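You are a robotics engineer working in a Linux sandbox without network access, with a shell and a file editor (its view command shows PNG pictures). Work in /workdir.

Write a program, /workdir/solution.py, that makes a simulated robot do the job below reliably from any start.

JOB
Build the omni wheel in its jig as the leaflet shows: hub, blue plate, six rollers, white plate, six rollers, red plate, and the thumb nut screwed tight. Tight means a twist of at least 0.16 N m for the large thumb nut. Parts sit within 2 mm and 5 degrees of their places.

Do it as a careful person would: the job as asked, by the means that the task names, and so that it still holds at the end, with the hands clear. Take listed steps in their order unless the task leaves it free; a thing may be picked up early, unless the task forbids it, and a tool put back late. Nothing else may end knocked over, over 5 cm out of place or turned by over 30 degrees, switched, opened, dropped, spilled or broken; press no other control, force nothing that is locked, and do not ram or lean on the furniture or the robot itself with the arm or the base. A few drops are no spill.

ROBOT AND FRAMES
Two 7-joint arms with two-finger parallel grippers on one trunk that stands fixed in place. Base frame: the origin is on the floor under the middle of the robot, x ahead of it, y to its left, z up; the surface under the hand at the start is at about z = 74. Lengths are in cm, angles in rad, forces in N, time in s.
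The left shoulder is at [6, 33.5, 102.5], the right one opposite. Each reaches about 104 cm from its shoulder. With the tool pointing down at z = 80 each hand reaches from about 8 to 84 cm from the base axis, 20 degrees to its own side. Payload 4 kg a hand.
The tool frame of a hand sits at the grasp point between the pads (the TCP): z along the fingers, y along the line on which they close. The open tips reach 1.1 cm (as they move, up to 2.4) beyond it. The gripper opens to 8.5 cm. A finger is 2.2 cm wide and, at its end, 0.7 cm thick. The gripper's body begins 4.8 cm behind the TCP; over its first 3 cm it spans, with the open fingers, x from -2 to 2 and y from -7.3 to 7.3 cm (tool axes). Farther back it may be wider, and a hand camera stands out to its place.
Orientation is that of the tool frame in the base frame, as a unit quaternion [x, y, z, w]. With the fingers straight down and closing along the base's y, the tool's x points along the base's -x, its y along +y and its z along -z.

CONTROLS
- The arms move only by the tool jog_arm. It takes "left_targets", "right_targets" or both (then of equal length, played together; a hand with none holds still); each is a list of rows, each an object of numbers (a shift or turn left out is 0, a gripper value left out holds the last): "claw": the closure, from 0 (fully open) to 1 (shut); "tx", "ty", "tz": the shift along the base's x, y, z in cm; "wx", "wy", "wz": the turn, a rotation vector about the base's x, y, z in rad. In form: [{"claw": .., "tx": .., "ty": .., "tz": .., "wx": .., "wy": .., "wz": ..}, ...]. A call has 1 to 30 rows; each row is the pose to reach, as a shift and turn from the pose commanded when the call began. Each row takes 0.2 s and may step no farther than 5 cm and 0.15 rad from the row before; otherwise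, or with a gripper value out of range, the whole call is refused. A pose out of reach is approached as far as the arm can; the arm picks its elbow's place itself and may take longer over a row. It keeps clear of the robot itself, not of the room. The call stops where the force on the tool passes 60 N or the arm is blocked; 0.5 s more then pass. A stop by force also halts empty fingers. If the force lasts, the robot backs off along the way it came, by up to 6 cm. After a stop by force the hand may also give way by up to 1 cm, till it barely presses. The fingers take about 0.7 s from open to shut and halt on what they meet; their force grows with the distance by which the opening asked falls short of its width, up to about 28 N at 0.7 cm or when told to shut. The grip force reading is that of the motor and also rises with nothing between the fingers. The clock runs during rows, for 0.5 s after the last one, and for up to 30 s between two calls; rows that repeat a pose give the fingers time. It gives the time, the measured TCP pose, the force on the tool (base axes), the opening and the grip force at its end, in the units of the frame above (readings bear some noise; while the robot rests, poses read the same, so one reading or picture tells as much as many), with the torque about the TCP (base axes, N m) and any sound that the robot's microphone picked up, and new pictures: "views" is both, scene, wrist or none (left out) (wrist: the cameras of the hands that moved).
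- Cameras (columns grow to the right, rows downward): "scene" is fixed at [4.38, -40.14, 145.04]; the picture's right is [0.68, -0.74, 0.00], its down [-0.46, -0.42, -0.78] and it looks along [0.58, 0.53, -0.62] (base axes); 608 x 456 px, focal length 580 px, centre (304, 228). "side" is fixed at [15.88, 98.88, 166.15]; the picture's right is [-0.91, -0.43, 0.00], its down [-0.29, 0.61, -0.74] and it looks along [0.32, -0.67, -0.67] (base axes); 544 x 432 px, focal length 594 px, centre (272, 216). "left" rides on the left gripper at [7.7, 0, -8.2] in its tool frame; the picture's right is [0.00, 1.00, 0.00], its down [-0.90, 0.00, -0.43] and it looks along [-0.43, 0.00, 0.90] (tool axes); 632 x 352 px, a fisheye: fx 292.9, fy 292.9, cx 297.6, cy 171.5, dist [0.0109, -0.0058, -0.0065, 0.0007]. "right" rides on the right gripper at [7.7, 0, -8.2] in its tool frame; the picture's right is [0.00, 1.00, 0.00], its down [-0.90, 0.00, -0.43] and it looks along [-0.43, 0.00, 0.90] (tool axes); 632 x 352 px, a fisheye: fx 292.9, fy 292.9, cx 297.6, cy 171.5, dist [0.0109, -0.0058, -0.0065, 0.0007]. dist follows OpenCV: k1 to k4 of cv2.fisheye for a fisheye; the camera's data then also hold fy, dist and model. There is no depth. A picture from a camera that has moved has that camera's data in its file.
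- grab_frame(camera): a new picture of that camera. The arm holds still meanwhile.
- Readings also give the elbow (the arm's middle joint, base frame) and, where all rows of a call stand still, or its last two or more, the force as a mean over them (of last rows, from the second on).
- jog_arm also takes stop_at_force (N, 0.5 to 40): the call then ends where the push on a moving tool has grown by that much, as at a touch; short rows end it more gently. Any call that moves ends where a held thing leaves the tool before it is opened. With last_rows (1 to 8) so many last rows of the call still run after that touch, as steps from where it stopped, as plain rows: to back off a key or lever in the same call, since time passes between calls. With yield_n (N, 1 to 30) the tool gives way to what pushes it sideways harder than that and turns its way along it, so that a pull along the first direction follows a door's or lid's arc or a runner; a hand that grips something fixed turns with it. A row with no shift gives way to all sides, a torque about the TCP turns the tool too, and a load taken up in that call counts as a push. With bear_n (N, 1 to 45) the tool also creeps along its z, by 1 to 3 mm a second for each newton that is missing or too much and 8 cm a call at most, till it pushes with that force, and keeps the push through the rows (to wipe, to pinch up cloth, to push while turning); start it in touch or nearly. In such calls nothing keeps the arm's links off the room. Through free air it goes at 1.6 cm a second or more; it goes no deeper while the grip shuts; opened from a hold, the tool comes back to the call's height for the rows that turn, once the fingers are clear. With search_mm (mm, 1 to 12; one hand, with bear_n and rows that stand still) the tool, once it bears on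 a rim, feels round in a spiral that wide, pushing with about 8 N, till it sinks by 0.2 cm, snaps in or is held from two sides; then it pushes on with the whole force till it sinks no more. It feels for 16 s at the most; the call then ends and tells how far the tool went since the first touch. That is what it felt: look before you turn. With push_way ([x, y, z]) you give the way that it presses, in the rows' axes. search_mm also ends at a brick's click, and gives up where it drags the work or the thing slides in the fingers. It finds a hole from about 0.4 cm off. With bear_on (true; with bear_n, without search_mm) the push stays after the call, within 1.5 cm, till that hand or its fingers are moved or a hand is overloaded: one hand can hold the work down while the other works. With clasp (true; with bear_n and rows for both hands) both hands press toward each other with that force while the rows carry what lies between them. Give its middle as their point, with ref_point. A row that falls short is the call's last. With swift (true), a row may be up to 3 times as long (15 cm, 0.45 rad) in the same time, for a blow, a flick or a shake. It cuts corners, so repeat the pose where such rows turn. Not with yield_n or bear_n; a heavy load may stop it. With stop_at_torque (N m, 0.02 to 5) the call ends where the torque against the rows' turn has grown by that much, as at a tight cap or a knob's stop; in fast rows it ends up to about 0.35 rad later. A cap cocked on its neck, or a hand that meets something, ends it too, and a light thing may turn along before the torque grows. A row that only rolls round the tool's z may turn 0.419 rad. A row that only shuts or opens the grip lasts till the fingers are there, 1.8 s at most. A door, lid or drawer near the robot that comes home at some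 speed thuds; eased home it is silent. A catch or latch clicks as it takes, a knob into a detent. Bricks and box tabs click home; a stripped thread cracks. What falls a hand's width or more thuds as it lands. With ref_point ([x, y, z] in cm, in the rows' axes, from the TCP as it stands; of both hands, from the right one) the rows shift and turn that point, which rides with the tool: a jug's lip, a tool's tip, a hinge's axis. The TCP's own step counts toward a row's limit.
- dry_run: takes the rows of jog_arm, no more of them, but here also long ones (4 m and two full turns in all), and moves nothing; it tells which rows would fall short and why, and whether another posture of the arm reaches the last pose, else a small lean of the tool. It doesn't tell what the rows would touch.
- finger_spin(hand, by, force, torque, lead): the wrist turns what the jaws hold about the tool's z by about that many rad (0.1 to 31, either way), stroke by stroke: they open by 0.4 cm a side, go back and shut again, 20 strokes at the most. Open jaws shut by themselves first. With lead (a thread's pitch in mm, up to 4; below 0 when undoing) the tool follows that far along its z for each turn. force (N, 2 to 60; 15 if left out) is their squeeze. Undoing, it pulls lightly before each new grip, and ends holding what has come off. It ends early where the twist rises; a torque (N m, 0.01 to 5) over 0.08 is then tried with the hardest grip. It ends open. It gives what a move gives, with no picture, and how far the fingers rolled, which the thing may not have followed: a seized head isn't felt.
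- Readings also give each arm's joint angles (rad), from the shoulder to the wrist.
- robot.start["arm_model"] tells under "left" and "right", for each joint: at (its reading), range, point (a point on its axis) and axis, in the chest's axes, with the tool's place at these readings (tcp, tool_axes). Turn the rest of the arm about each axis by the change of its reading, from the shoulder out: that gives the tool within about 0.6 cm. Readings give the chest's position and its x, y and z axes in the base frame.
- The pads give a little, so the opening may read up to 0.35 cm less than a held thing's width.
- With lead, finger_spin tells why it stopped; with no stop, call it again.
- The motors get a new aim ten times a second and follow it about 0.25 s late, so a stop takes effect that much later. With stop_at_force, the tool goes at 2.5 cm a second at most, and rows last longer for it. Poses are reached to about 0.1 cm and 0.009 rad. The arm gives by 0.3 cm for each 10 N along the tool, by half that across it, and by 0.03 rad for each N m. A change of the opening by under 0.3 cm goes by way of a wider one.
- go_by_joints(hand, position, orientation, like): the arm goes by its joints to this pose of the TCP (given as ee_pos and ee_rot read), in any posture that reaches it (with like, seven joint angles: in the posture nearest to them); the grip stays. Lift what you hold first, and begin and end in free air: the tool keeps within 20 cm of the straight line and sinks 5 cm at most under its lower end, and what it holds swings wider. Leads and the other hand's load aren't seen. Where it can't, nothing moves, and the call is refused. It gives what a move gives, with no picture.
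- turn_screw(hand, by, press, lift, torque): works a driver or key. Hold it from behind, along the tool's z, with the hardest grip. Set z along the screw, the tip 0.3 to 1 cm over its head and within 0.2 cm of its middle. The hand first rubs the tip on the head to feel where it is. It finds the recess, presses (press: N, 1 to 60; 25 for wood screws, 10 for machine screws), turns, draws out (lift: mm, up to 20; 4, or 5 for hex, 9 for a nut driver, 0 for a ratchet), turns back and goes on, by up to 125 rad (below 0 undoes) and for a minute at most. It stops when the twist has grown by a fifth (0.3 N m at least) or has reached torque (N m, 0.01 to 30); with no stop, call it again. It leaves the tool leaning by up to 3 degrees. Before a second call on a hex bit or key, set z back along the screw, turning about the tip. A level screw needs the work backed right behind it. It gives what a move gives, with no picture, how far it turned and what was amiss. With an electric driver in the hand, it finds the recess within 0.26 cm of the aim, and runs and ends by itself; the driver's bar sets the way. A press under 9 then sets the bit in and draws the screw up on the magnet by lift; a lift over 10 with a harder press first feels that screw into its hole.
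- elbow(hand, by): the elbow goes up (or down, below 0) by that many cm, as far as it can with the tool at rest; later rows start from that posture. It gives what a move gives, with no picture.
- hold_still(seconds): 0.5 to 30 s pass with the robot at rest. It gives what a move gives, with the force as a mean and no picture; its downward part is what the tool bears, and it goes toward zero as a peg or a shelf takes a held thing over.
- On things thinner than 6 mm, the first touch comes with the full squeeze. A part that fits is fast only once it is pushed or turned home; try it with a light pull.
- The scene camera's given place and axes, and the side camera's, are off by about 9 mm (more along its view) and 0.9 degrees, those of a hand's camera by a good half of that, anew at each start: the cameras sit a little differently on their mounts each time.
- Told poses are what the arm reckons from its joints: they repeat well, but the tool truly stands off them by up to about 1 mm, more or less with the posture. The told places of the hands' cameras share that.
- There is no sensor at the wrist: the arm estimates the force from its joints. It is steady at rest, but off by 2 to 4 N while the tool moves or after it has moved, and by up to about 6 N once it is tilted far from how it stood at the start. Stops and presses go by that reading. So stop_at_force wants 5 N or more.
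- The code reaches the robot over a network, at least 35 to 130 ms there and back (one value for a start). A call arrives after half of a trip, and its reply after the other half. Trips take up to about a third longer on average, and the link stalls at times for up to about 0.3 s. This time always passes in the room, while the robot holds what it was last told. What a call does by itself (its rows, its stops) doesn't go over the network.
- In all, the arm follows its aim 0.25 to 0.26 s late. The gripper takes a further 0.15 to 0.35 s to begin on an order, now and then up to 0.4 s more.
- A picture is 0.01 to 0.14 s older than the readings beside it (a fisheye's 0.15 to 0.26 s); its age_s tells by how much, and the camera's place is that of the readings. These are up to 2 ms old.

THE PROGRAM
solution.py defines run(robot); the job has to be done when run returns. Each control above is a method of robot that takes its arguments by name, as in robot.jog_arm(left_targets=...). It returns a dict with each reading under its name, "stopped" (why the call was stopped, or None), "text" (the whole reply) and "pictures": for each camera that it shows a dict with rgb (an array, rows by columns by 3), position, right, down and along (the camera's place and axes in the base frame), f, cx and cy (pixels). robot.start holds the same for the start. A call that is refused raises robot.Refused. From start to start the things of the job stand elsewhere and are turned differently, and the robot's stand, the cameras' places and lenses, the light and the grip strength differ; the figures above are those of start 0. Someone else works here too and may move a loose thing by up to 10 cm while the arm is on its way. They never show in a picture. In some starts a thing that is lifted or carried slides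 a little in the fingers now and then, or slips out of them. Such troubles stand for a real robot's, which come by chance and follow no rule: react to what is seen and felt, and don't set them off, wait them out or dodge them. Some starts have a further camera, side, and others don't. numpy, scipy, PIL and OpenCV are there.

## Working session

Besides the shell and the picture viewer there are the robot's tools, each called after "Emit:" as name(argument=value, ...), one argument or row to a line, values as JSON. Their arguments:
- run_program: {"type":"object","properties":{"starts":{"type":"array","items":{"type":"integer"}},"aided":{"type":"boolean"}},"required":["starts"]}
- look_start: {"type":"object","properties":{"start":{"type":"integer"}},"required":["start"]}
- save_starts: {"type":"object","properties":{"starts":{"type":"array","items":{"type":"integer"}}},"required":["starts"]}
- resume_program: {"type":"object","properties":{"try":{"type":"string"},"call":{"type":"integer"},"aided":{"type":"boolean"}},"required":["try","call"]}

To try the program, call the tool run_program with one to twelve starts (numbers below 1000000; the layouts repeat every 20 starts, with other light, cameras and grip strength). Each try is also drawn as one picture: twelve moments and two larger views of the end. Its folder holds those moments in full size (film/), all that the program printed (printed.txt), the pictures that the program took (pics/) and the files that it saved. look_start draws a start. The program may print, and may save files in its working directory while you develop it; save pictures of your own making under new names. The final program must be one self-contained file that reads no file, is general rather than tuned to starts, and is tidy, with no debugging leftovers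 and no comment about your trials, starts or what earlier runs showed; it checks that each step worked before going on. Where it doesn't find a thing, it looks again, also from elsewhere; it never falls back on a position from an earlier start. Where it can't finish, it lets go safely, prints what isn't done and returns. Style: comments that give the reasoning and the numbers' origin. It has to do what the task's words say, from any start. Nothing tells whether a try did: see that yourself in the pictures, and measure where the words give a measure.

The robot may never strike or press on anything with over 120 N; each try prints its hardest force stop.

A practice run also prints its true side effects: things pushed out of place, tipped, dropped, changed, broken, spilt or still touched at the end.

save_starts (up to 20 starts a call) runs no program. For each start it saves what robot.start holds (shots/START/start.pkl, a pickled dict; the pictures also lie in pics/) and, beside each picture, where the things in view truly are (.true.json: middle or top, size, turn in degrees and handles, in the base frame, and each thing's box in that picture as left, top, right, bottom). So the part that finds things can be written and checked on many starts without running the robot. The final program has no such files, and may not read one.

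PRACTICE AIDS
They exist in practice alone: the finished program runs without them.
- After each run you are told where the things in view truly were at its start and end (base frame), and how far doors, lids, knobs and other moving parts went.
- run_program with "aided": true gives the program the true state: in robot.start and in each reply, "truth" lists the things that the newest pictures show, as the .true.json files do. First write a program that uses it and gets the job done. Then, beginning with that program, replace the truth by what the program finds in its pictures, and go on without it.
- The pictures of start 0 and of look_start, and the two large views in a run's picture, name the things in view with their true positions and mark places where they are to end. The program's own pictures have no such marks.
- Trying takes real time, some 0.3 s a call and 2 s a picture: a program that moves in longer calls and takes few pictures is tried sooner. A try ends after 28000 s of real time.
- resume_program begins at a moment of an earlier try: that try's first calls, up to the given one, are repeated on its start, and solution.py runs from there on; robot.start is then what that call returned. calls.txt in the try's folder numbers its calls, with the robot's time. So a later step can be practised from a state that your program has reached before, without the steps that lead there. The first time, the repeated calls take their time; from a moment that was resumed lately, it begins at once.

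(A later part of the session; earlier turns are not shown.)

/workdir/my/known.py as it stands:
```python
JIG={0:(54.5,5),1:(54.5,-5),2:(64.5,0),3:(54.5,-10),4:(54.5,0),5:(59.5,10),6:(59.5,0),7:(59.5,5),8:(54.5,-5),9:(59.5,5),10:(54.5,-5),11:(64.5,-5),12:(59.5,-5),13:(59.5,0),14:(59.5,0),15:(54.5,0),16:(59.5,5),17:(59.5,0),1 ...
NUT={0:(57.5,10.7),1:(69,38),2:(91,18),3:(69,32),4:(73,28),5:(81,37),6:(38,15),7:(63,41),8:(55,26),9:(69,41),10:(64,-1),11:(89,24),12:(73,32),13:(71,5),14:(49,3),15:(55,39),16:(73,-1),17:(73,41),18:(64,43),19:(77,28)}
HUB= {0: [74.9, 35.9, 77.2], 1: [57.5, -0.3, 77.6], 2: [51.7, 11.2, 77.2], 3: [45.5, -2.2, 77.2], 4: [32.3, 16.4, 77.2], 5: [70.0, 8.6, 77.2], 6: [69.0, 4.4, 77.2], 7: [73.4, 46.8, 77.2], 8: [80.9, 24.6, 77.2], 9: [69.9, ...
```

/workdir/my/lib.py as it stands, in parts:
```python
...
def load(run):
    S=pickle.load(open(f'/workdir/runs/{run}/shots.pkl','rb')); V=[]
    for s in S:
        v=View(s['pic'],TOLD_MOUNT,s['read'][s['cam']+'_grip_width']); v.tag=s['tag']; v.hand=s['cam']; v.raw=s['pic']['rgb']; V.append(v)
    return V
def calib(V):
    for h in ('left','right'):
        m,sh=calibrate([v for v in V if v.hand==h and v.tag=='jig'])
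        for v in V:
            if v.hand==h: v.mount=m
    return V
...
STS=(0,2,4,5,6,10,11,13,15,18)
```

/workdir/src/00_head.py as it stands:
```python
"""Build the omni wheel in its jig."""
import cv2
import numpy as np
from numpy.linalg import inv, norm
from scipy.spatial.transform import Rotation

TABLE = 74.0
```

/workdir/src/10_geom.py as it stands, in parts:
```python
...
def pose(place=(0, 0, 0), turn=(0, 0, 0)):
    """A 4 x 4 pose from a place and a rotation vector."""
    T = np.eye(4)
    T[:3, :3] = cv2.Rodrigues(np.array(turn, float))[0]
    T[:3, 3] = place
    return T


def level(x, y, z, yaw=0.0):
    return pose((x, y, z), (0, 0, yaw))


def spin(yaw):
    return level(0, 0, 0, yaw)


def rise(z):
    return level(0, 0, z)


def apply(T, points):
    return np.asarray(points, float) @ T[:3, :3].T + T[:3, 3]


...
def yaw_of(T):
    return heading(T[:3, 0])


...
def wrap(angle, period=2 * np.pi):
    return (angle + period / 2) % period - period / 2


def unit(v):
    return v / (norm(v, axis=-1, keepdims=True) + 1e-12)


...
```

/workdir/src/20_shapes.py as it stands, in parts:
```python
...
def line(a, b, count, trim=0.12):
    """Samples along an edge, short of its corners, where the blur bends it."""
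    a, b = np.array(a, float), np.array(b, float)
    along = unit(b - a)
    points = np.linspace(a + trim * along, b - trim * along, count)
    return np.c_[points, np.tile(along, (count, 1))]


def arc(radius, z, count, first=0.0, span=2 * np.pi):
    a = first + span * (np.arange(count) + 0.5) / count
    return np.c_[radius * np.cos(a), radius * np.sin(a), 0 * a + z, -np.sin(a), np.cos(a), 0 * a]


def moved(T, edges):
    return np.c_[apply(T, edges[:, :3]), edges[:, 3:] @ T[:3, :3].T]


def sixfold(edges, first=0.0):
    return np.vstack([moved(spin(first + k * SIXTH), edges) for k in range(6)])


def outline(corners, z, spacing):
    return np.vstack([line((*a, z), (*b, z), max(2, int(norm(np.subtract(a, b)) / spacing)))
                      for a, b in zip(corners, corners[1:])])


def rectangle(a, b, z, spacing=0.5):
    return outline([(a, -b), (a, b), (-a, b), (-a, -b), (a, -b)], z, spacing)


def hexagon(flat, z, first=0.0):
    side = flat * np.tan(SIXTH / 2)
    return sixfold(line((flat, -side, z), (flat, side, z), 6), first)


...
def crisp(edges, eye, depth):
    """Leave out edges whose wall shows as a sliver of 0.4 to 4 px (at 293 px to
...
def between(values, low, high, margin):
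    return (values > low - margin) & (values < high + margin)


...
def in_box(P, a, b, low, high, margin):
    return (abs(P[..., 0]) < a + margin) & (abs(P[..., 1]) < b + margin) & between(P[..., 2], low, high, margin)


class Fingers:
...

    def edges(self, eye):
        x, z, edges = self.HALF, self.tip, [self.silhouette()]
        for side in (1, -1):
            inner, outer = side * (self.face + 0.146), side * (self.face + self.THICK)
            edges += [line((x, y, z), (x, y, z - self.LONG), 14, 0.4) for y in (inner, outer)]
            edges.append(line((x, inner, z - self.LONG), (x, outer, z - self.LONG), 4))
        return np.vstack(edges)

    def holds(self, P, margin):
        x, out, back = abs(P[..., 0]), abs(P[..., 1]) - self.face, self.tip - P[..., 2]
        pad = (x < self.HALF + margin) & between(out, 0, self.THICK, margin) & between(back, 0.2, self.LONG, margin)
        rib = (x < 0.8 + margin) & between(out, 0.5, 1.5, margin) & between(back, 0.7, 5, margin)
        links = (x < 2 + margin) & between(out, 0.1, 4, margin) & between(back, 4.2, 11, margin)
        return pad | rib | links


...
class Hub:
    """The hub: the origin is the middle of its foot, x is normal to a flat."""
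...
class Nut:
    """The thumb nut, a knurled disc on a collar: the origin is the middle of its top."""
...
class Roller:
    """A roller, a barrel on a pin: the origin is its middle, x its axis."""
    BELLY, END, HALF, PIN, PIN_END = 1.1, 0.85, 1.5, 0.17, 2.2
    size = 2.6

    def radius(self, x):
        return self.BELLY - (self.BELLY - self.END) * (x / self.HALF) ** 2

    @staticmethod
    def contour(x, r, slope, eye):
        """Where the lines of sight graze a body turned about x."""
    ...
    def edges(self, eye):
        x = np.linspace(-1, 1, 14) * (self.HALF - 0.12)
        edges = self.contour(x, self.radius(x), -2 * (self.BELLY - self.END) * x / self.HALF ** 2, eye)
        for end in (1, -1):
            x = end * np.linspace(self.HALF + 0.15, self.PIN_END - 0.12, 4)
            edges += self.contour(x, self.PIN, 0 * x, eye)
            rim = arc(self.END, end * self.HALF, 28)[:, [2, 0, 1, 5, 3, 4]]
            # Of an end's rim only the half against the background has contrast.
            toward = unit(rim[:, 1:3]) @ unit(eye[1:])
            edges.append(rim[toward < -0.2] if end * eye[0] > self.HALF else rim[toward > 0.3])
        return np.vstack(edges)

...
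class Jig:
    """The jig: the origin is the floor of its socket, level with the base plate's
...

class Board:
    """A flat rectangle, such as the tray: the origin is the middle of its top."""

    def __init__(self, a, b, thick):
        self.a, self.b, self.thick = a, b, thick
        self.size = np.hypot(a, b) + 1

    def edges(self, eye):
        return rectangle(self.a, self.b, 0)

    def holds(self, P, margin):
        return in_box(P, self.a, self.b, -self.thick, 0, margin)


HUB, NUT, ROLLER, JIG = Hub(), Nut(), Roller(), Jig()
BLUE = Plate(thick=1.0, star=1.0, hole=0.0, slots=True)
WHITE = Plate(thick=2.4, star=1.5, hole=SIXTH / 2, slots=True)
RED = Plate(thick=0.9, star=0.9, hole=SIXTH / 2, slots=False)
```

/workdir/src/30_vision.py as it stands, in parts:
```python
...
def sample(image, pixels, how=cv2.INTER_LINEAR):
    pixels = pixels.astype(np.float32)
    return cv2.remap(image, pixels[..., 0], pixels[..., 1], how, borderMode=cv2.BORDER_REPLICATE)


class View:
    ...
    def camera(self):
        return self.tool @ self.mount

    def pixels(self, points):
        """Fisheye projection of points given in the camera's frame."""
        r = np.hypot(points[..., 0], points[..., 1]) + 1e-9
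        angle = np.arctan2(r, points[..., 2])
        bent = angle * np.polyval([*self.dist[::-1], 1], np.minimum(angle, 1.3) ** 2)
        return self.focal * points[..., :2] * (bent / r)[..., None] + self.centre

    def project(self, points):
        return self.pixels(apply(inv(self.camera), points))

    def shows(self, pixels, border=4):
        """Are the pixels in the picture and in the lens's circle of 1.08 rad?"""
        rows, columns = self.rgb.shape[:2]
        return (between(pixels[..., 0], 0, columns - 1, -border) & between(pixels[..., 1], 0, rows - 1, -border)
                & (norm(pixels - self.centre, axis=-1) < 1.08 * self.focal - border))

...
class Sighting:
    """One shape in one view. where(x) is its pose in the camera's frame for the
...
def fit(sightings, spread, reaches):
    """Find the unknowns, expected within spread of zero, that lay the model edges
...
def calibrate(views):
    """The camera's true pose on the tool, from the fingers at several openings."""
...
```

View /workdir/my/a.png

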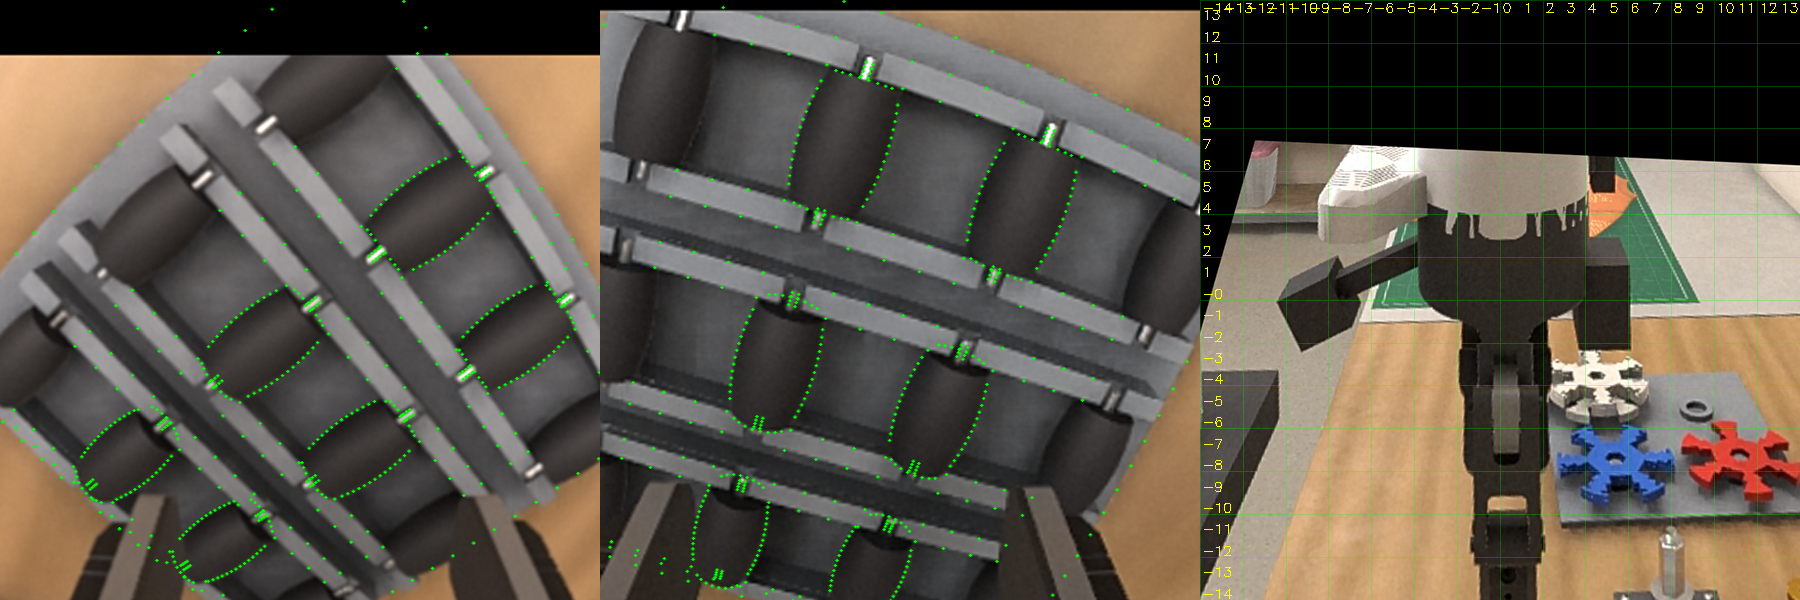

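```bash
cd /workdir
python3 - <<'E'
p='src/20_shapes.py'; s=open(p).read()
s=s.replace("1.1, 0.85, 1.5, 0.17, 2.2","1.085, 0.865, 1.61, 0.2, 2.2")
s=s.replace('''            x = end * np.linspace(self.HALF + 0.15, self.PIN_END - 0.12, 4)
            edges += self.contour(x, self.PIN, 0 * x, eye)
''','')
a=s.index("    def edges(self, eye):\n        corner = (self.FLAT"); b=s.index("    def holds",a)
s=s[:a]+'''    def edges(self, eye):
        corner = (self.FLAT, self.FLAT * np.tan(SIXTH / 2))
        edges = [arc(self.FLANGE, self.SEAT, 56), hexagon(self.FLAT, self.SHOULDER), arc(self.STUD, self.TOP, 14),
                 sixfold(line((*corner, self.SEAT), (*corner, self.SHOULDER), 12, 0.25))]
        if unit(eye)[2] < 0.7:
            edges += [arc(self.FLANGE, self.STUB, 40), hexagon(self.FLAT, 0),
                      sixfold(line((*corner, 0), (*corner, self.STUB), 3))]
        return np.vstack(edges)

'''+s[b:]
a=s.index("class Board:"); b=s.index("BLUE = Plate")
s=s[:a]+'''class Tray:
    """The board under the plates: the origin is the middle of its top."""
    LONG, WIDE, THICK = 12.95, 12.45, 1.0
    size = 19.0

    def edges(self, eye):
        return rectangle(self.LONG, self.WIDE, 0)

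    def holds(self, P, margin):
        return in_box(P, self.LONG, self.WIDE, -self.THICK, 0, margin)


class Rack:
    """The rollers' rack: the origin is amid the rollers, x runs along their axes."""
    HALF, HIGH, FLOOR, RAIL_TOP, RAIL_END, RAIL = 9.5, 2.25, -1.35, 0.2, 8.5, (1.7, 2.4)
    ROWS, PITCH = (-6.0, 0.0, 6.0), 4.6
    size = 14.0

    def __init__(self):
        self.slots = [level(x, k * self.PITCH, 0) for x in self.ROWS for k in (-1.5, -0.5, 0.5, 1.5)]
        inner, outer = self.RAIL
        rail = np.vstack([line((outer, -2, self.RAIL_TOP), (outer, 2, self.RAIL_TOP), 6),
                          line((inner, 2, self.RAIL_TOP), (inner, -2, self.RAIL_TOP), 6)])
        self.rails = np.vstack([moved(level(x, k * self.PITCH, 0, turn), rail)
                                for x in self.ROWS for k in (-1, 0, 1) for turn in (0, np.pi)])

    def edges(self, eye):
        return np.vstack([crisp(rectangle(self.HALF, self.HALF, self.FLOOR), eye, 0.9), crisp(self.rails, eye, 1.5)])

    def holds(self, P, margin):
        rail = between(abs(wrap(P[..., 0], self.ROWS[2])), *self.RAIL, margin)
        return (in_box(P, self.HALF, self.HALF, -self.HIGH, self.FLOOR, margin)
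                | (rail & in_box(P, self.HALF - 1, self.RAIL_END, self.FLOOR, self.RAIL_TOP, margin)))


class Leaflet:
    """The leaflet and its prop: the origin is the middle of its foot, x points behind it."""
    HALF, HIGH, DEEP, SLOPE = 21.0, 26.0, 19.0, np.tan(np.radians(30))
    size = 38.0

    def edges(self, eye):
        return np.vstack([line((0, self.HALF, 0), (0, -self.HALF, 0), 60)]
                         + [line((0, y, 0), (12 * self.SLOPE, y, 12), 20) for y in (self.HALF, -self.HALF)])

    def holds(self, P, margin):
        front = P[..., 2] * self.SLOPE
        return between(P[..., 0], front, self.DEEP, margin) & in_box(P, self.DEEP, self.HALF, 0, self.HIGH, margin)


HUB, NUT, ROLLER, JIG, TRAY, RACK, LEAFLET = Hub(), Nut(), Roller(), Jig(), Tray(), Rack(), Leaflet()
'''+s[b:]
open(p,'w').write(s)
E
cat > src/40_find.py <<'E'
# ---------------------------------------------------------- finding things

# Expected errors of a guess along and about a thing's own axes. 0.004 rad is
# what the calibration leaves of the camera's turn.
STANDING = (0.5, 0.5, 0.1, 0.004, 0.004, 0.2)
LOOSE = (0.5, 0.5, 0.6, 0.08, 0.08, 0.2)
WIDE, NARROW = (8, 6, 4, 3, 2, 1.5), (4, 3, 2, 1.5)


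def locate(shape, guess, views, spread, others=(), reaches=WIDE):
    """Refine a pose by the edges in some views; gives it and the share of edges met."""
    def sighting(k, view):
        to_camera = inv(view.camera) @ guess
        slack = slice(3 * k + 3, 3 * k + 6)
        return Sighting(view, shape, lambda x: to_camera @ pose(x[:3] + (x[slack] if k else 0), x[3:6]), others)

    # Told poses disagree by about half a millimetre, so later views may shift against the first.
    x, share = fit([sighting(k, view) for k, view in enumerate(views)],
                   [*spread] + [0.05] * 3 * (len(views) - 1), reaches)
    return guess @ pose(x[:3], x[3:6]), share


def tint(first, second, low, high):
    """A measure from 0 to 1 of how far one colour channel exceeds another."""
    def measure(rgb):
        excess = (rgb[..., first] - rgb[..., second]) / (rgb.sum(axis=-1) + 20)
        return np.clip((excess - low) / (high - low), 0, 1)
    return measure


def paleness(rgb):
    """Paper, steel and the white plate are far richer in blue than wood and grey plastic."""
    return np.log(np.clip(rgb[..., 2], 60, 230))


def darkness(rgb):
    return -np.log(np.clip(rgb.max(axis=-1), 50, 130))


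# As shares of the channels' sum, wood has 0.2 to 0.3 more red than blue, 0.1 to
# 0.15 more red than green and as much more green than blue.
BLUENESS, REDNESS = tint(2, 0, 0.12, 0.22), tint(0, 1, 0.2, 0.3)
GREYNESS, BRASSINESS = tint(2, 0, -0.16, -0.04), tint(1, 2, 0.13, 0.27)


class Pattern:
    """How a thing in one resting pose looks from above: level outlines, run
    anticlockwise, with more of some colour at gap inside them than outside."""

    def __init__(self, rest, colour, outlines, gap, period, spread):
        self.rest, self.colour, self.spread = rest, colour, spread
        edges = np.vstack(outlines)
        out = gap * np.cross(edges[:, 3:], UP)
        self.probes = np.vstack([edges[:, :3] - out, edges[:, :3] + out])
        self.weights = np.repeat([1, -1], len(edges)) / len(edges)
        # From one yaw to the next the farthest probe moves by one gap.
        self.yaws = np.arange(0, period, gap / norm(edges[:, :2], axis=1).max()) if period else [0.0]


def plate_pattern(plate, colour):
    top = TABLE + 2 + plate.thick
    return Pattern(rise(top), colour, [moved(rise(top), RED.top)], 0.3, SIXTH, LOOSE)


BACKWARD = (1, 1, 1, -1, -1, -1)
PATTERNS = {
    JIG: [Pattern(rise(TABLE + JIG.BASE), GREYNESS, [rectangle(JIG.LONG, JIG.WIDE, TABLE + JIG.BASE)],
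                  0.6, np.pi, STANDING)],
    TRAY: [Pattern(rise(TABLE + TRAY.THICK), GREYNESS, [rectangle(TRAY.LONG, TRAY.WIDE, TABLE + TRAY.THICK)],
                   0.8, np.pi, STANDING)],
    RACK: [Pattern(rise(TABLE + RACK.HIGH), paleness, [moved(rise(TABLE + RACK.HIGH), RACK.rails)],
                   0.35, np.pi, STANDING)],
    LEAFLET: [Pattern(rise(TABLE), paleness, [outline([(4, 21), (0, 21), (0, -21), (4, -21)], TABLE, 0.5)],
                      1.0, 2 * np.pi, STANDING)],
    BLUE: [plate_pattern(BLUE, BLUENESS)],
    WHITE: [plate_pattern(WHITE, paleness)],
    RED: [plate_pattern(RED, REDNESS)],
    NUT: [Pattern(rise(TABLE + 1.6), BRASSINESS,
                  [arc(NUT.RIM, TABLE + 1.6, 36), arc(NUT.BORE, TABLE + 1.6, 8) * BACKWARD], 0.4, 0, LOOSE)],
    # A toppled hub rests on its flange and its shoulder, 100 degrees from upright.
    HUB: [Pattern(rise(TABLE + 0.2), paleness, [arc(HUB.FLANGE, TABLE + 1.6, 36), arc(HUB.FLAT, TABLE + 5.8, 18)],
                  0.4, 0, (0.5, 0.5, 0.4, 0.004, 0.004, 0.3)),
          Pattern(pose((-2.8, 0, TABLE + 2.2), (0, np.radians(100), 0)), paleness,
                  [rectangle(2.8, HUB.FLAT, TABLE + 2, 0.3)], 0.5, 2 * np.pi, (0.5, 0.5, 0.5, 0.15, 0.08, 0.3))],
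    ROLLER: [Pattern(rise(TABLE + 1.6), darkness, [rectangle(ROLLER.HALF, 1.0, TABLE + 1.6, 0.3)],
                     0.45, np.pi, (0.5, 0.5, 0.8, 0.001, 0.1, 0.3))],
}
CELL = 0.2


def mosaic(views, colour, xs, ys, z):
    """A map of a colour at one height; each spot is taken mainly from the nearest view."""
    grid = np.stack(np.meshgrid(xs, ys, [z], indexing="ij"), axis=-1)[:, :, 0]
    total, weights = 0, 1e-12
    for view in views:
        pixels = view.project(grid)
        seen = view.shows(pixels) & (sample(view.finger_mask, pixels) == 0)
        weight = seen * (30 / norm(grid - view.camera[:3, 3], axis=-1)) ** 10
        total, weights = total + weight * sample(colour(view.rgb), pixels), weights + weight
    return (total / weights).astype(np.float32), (weights > 1e-9).astype(np.float32)


def scan(pattern, views, area, count):
    """The poses in an area (x from, x to, y from, y to) that best match a pattern."""
    half = int(norm(pattern.probes[:, :2], axis=1).max() / CELL) + 2
    xs, ys = (np.arange(low - half * CELL, high + half * CELL, CELL) for low, high in (area[:2], area[2:]))
    layers = []
    for z in np.unique(pattern.probes[:, 2]):
        plan, seen = mosaic(views, pattern.colour, xs, ys, z)
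        # Unseen spots get the colour of their surroundings, so that they make no edges.
        around = cv2.blur(plan * seen, (41, 41)) + 1e-4 * plan.sum() / (seen.sum() + 1)
        layers.append((z, np.where(seen > 0, plan, around / (cv2.blur(seen, (41, 41)) + 1e-4))))
    best, best_yaw = np.full((len(xs), len(ys)), -np.inf, np.float32), np.zeros((len(xs), len(ys)))
    for yaw in pattern.yaws:
        cells = np.round(apply(spin(yaw), pattern.probes)[:, :2] / CELL).astype(int) + half
        score = 0
        for z, plan in layers:
            kernel, here = np.zeros((2 * half + 1,) * 2, np.float32), pattern.probes[:, 2] == z
            np.add.at(kernel, tuple(cells[here].T), pattern.weights[here])
            score = score + cv2.filter2D(plan, -1, kernel)
        score = cv2.GaussianBlur(score, (0, 0), 1.0)
        best_yaw[score > best] = yaw
        best = np.maximum(best, score)
    peaks = np.argwhere(((best == cv2.dilate(best, np.ones((11, 11)))) & (best > 0.06))[half:-half, half:-half]) + half
    peaks = sorted(map(tuple, peaks), key=lambda cell: -best[cell])[:count]
    return [(best[i, j], level(xs[i], ys[j], 0, best_yaw[i, j])) for i, j in peaks]


E
python3 - <<'E'
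p='/workdir/src/30_vision.py'; s=open(p).read()
s=s.replace('''    def pixels(self, points):''','''    @cached_property
    def finger_mask(self):
        points = np.mgrid[-2:2.1:0.25, -9:9:0.25, -9:3:0.25].reshape(3, -1).T
        pixels = self.pixels(apply(inv(self.mount), points[self.fingers.holds(points, 0.1)]))
        mask = np.zeros(self.rgb.shape[:2], np.uint8)
        mask[tuple(pixels[self.shows(pixels, 0)].astype(int).T[::-1])] = 255
        return cv2.dilate(mask, np.ones((13, 13)))

    def pixels(self, points):''')
open(p,'w').write(s)
p='/workdir/src/00_head.py'; s=open(p).read()
s=s.replace("import cv2","from functools import cached_property\n\nimport cv2")
open(p,'w').write(s)
E
cat > my/t4.py <<'E'
from lib import *
import known,time
for st in STS:
    V=calib(load(f'004_start{st}')); S=[v for v in V if v.tag=='survey']; o=[]; t=time.time(); oth=[]
    for nm in 'JIG RACK BLUE RED WHITE TRAY LEAFLET'.split():
        sh=globals()[nm]; P=PATTERNS[sh][0]; c=scan(P,S,(25,98,-45,58),3)
        r=[locate(sh,T@P.rest,S,P.spread,(),NARROW) for s,T in c]; k=int(np.argmax([q[1] for q in r])); T=r[k][0]; oth.append((sh,T))
        o.append(f"{nm[:3]}#{k} {c[0][0]:.2f}/{c[1][0] if len(c)>1 else 0:.2f} sh{r[k][1]:.2f}/{sorted([0]+[q[1] for q in r])[-2]:.2f}"+(f" {T[:2,3].round(1)} {np.degrees(yaw_of(T)):.0f}" if nm in('LEAFLET','RACK') else ''))
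    print(st,*o,round(time.time()-t)); o=[]
    for sh,tr in ((NUT,known.NUT[st]),(HUB,known.HUB[st])):
        for P in PATTERNS[sh]:
            c=[(s,T) for s,T in scan(P,S,(25,98,-25,58),60) if not any(a.holds(apply(inv(B),T[:3,3]+[0,0,76.3]),.8) for a,B in oth if a not in (JIG,TRAY))][:5]
            o.append(' '.join(f"{s:.2f}"+('*' if norm(T[:2,3]-tr[:2])<3 else '') for s,T in c))
    print('     ',*o,sep=' | ')
E
python3 my/t4.py
```

```text
0 JIG#0 0.80/0.48 sh0.88/0.32 RAC#0 0.47/0.33 sh0.79/0.67 [ 59.8 -17.4] 67 BLU#0 0.53/0.15 sh0.70/0.17 RED#0 0.57/0.16 sh0.82/0.20 WHI#0 0.46/0.32 sh0.87/0.31 TRA#0 0.80/0.40 sh0.80/0.49 LEA#0 0.80/0.65 sh0.97/0.57 [75.2  5.6] 2 6
      | 0.40* | 0.51* 0.25 0.23 0.23 0.20 | 0.58 0.57 0.52 0.40 0.40
2 JIG#0 0.84/0.49 sh0.92/0.36 RAC#0 0.48/0.33 sh0.83/0.62 [ 58.1 -20.2] 55 BLU#0 0.52/0.15 sh0.64/0.19 RED#0 0.59/0.15 sh0.76/0.19 WHI#0 0.50/0.29 sh0.75/0.33 TRA#0 0.74/0.47 sh0.71/0.46 LEA#0 0.91/0.76 sh0.97/0.62 [ 75.8 -11.8] -8 6
      | 0.46* | 0.44* 0.27 0.21 0.19 0.19 | 0.55 0.54 0.53 0.42 0.36
4 JIG#0 0.83/0.47 sh0.93/0.39 RAC#0 0.48/0.47 sh0.80/0.74 [ 55.9 -21.6] 99 BLU#0 0.44/0.13 sh0.70/0.20 RED#0 0.58/0.15 sh0.80/0.22 WHI#0 0.45/0.20 sh0.79/0.25 TRA#0 0.73/0.39 sh0.77/0.45 LEA#0 0.87/0.68 sh0.97/0.61 [77.3  2.4] 2 6
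      | 0.45* | 0.47* 0.27 0.20 0.19 0.18 | 0.60 0.59 0.59 0.42 0.40
5 JIG#0 0.91/0.49 sh0.90/0.40 RAC#0 0.51/0.34 sh0.86/0.62 [ 53.  -13.7] 102 BLU#0 0.51/0.15 sh0.69/0.22 RED#0 0.59/0.15 sh0.85/0.20 WHI#0 0.39/0.29 sh0.81/0.28 TRA#0 0.84/0.42 sh0.81/0.53 LEA#0 0.92/0.64 sh0.95/0.55 [77.5  9.7] 1 6
      | 0.54* | 0.56* 0.24 0.21 0.19 0.18 | 0.66 0.59 0.49 0.44 0.44
6 JIG#0 0.81/0.49 sh0.94/0.37 RAC#0 0.47/0.35 sh0.74/0.58 [ 50.4 -22.3] 89 BLU#0 0.56/0.15 sh0.70/0.17 RED#0 0.57/0.15 sh0.78/0.23 WHI#0 0.52/0.31 sh0.81/0.25 TRA#0 0.75/0.40 sh0.71/0.51 LEA#0 0.93/0.61 sh0.98/0.52 [ 78.6 -11.8] -12 6
      | 0.16* | 0.54* 0.28 0.19 0.18 0.15 | 0.57 0.55 0.54 0.38 0.37
10 JIG#0 0.77/0.46 sh0.88/0.30 RAC#0 0.44/0.30 sh0.69/0.47 [ 53.6 -27.3] 105 BLU#0 0.46/0.14 sh0.62/0.19 RED#0 0.42/0.13 sh0.76/0.15 WHI#0 0.41/0.26 sh0.75/0.44 TRA#0 0.61/0.40 sh0.73/0.45 LEA#0 0.83/0.68 sh0.96/0.74 [76.3 -6.3] -4 6
      | 0.50* | 0.29* 0.26 0.23 0.19 0.17 | 0.61* 0.55 0.54 0.54 0.51
11 JIG#0 0.85/0.48 sh0.93/0.35 RAC#0 0.54/0.40 sh0.83/0.62 [ 61.  -28.3] 76 BLU#0 0.46/0.14 sh0.71/0.19 RED#0 0.54/0.15 sh0.82/0.16 WHI#0 0.48/0.21 sh0.79/0.26 TRA#0 0.73/0.41 sh0.74/0.45 LEA#0 0.76/0.71 sh0.96/0.79 [83.9 -3.4] 7 6
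      | 0.44* | 0.42* 0.20 0.20 0.20 0.19 | 0.53 0.46 0.45 0.43 0.38
13 JIG#0 0.86/0.52 sh0.86/0.39 RAC#0 0.56/0.40 sh0.84/0.62 [ 59.3 -20.1] 70 BLU#0 0.51/0.14 sh0.68/0.16 RED#0 0.56/0.15 sh0.77/0.18 WHI#0 0.50/0.25 sh0.77/0.22 TRA#0 0.82/0.49 sh0.75/0.53 LEA#0 0.98/0.72 sh0.96/0.47 [ 77.9 -12.9] -0 6
      | 0.55* | 0.40* 0.23 0.20 0.19 0.19 | 0.59 0.51 0.51 0.46 0.46
15 JIG#0 0.91/0.50 sh0.96/0.30 RAC#0 0.45/0.32 sh0.83/0.59 [ 55.1 -25.4] 101 BLU#0 0.48/0.14 sh0.74/0.20 RED#0 0.59/0.15 sh0.82/0.17 WHI#0 0.47/0.26 sh0.80/0.26 TRA#0 0.86/0.42 sh0.75/0.50 LEA#0 0.90/0.70 sh0.95/0.55 [78.4  1.5] -0 6
      | 0.39* | 0.46* 0.27 0.20 0.19 0.19 | 0.65 0.59 0.44 0.39 0.36
18 JIG#0 0.75/0.46 sh0.88/0.39 RAC#0 0.41/0.31 sh0.84/0.61 [ 57.6 -23.8] 76 BLU#0 0.44/0.13 sh0.72/0.19 RED#0 0.60/0.16 sh0.82/0.17 WHI#0 0.44/0.19 sh0.84/0.20 TRA#0 0.69/0.42 sh0.79/0.54 LEA#0 1.00/0.70 sh0.92/0.68 [81.6  8.9] 1 6
      | 0.37* | 0.45* 0.31 0.31 0.23 0.21 | 0.68 0.56 0.55 0.43 0.43
```

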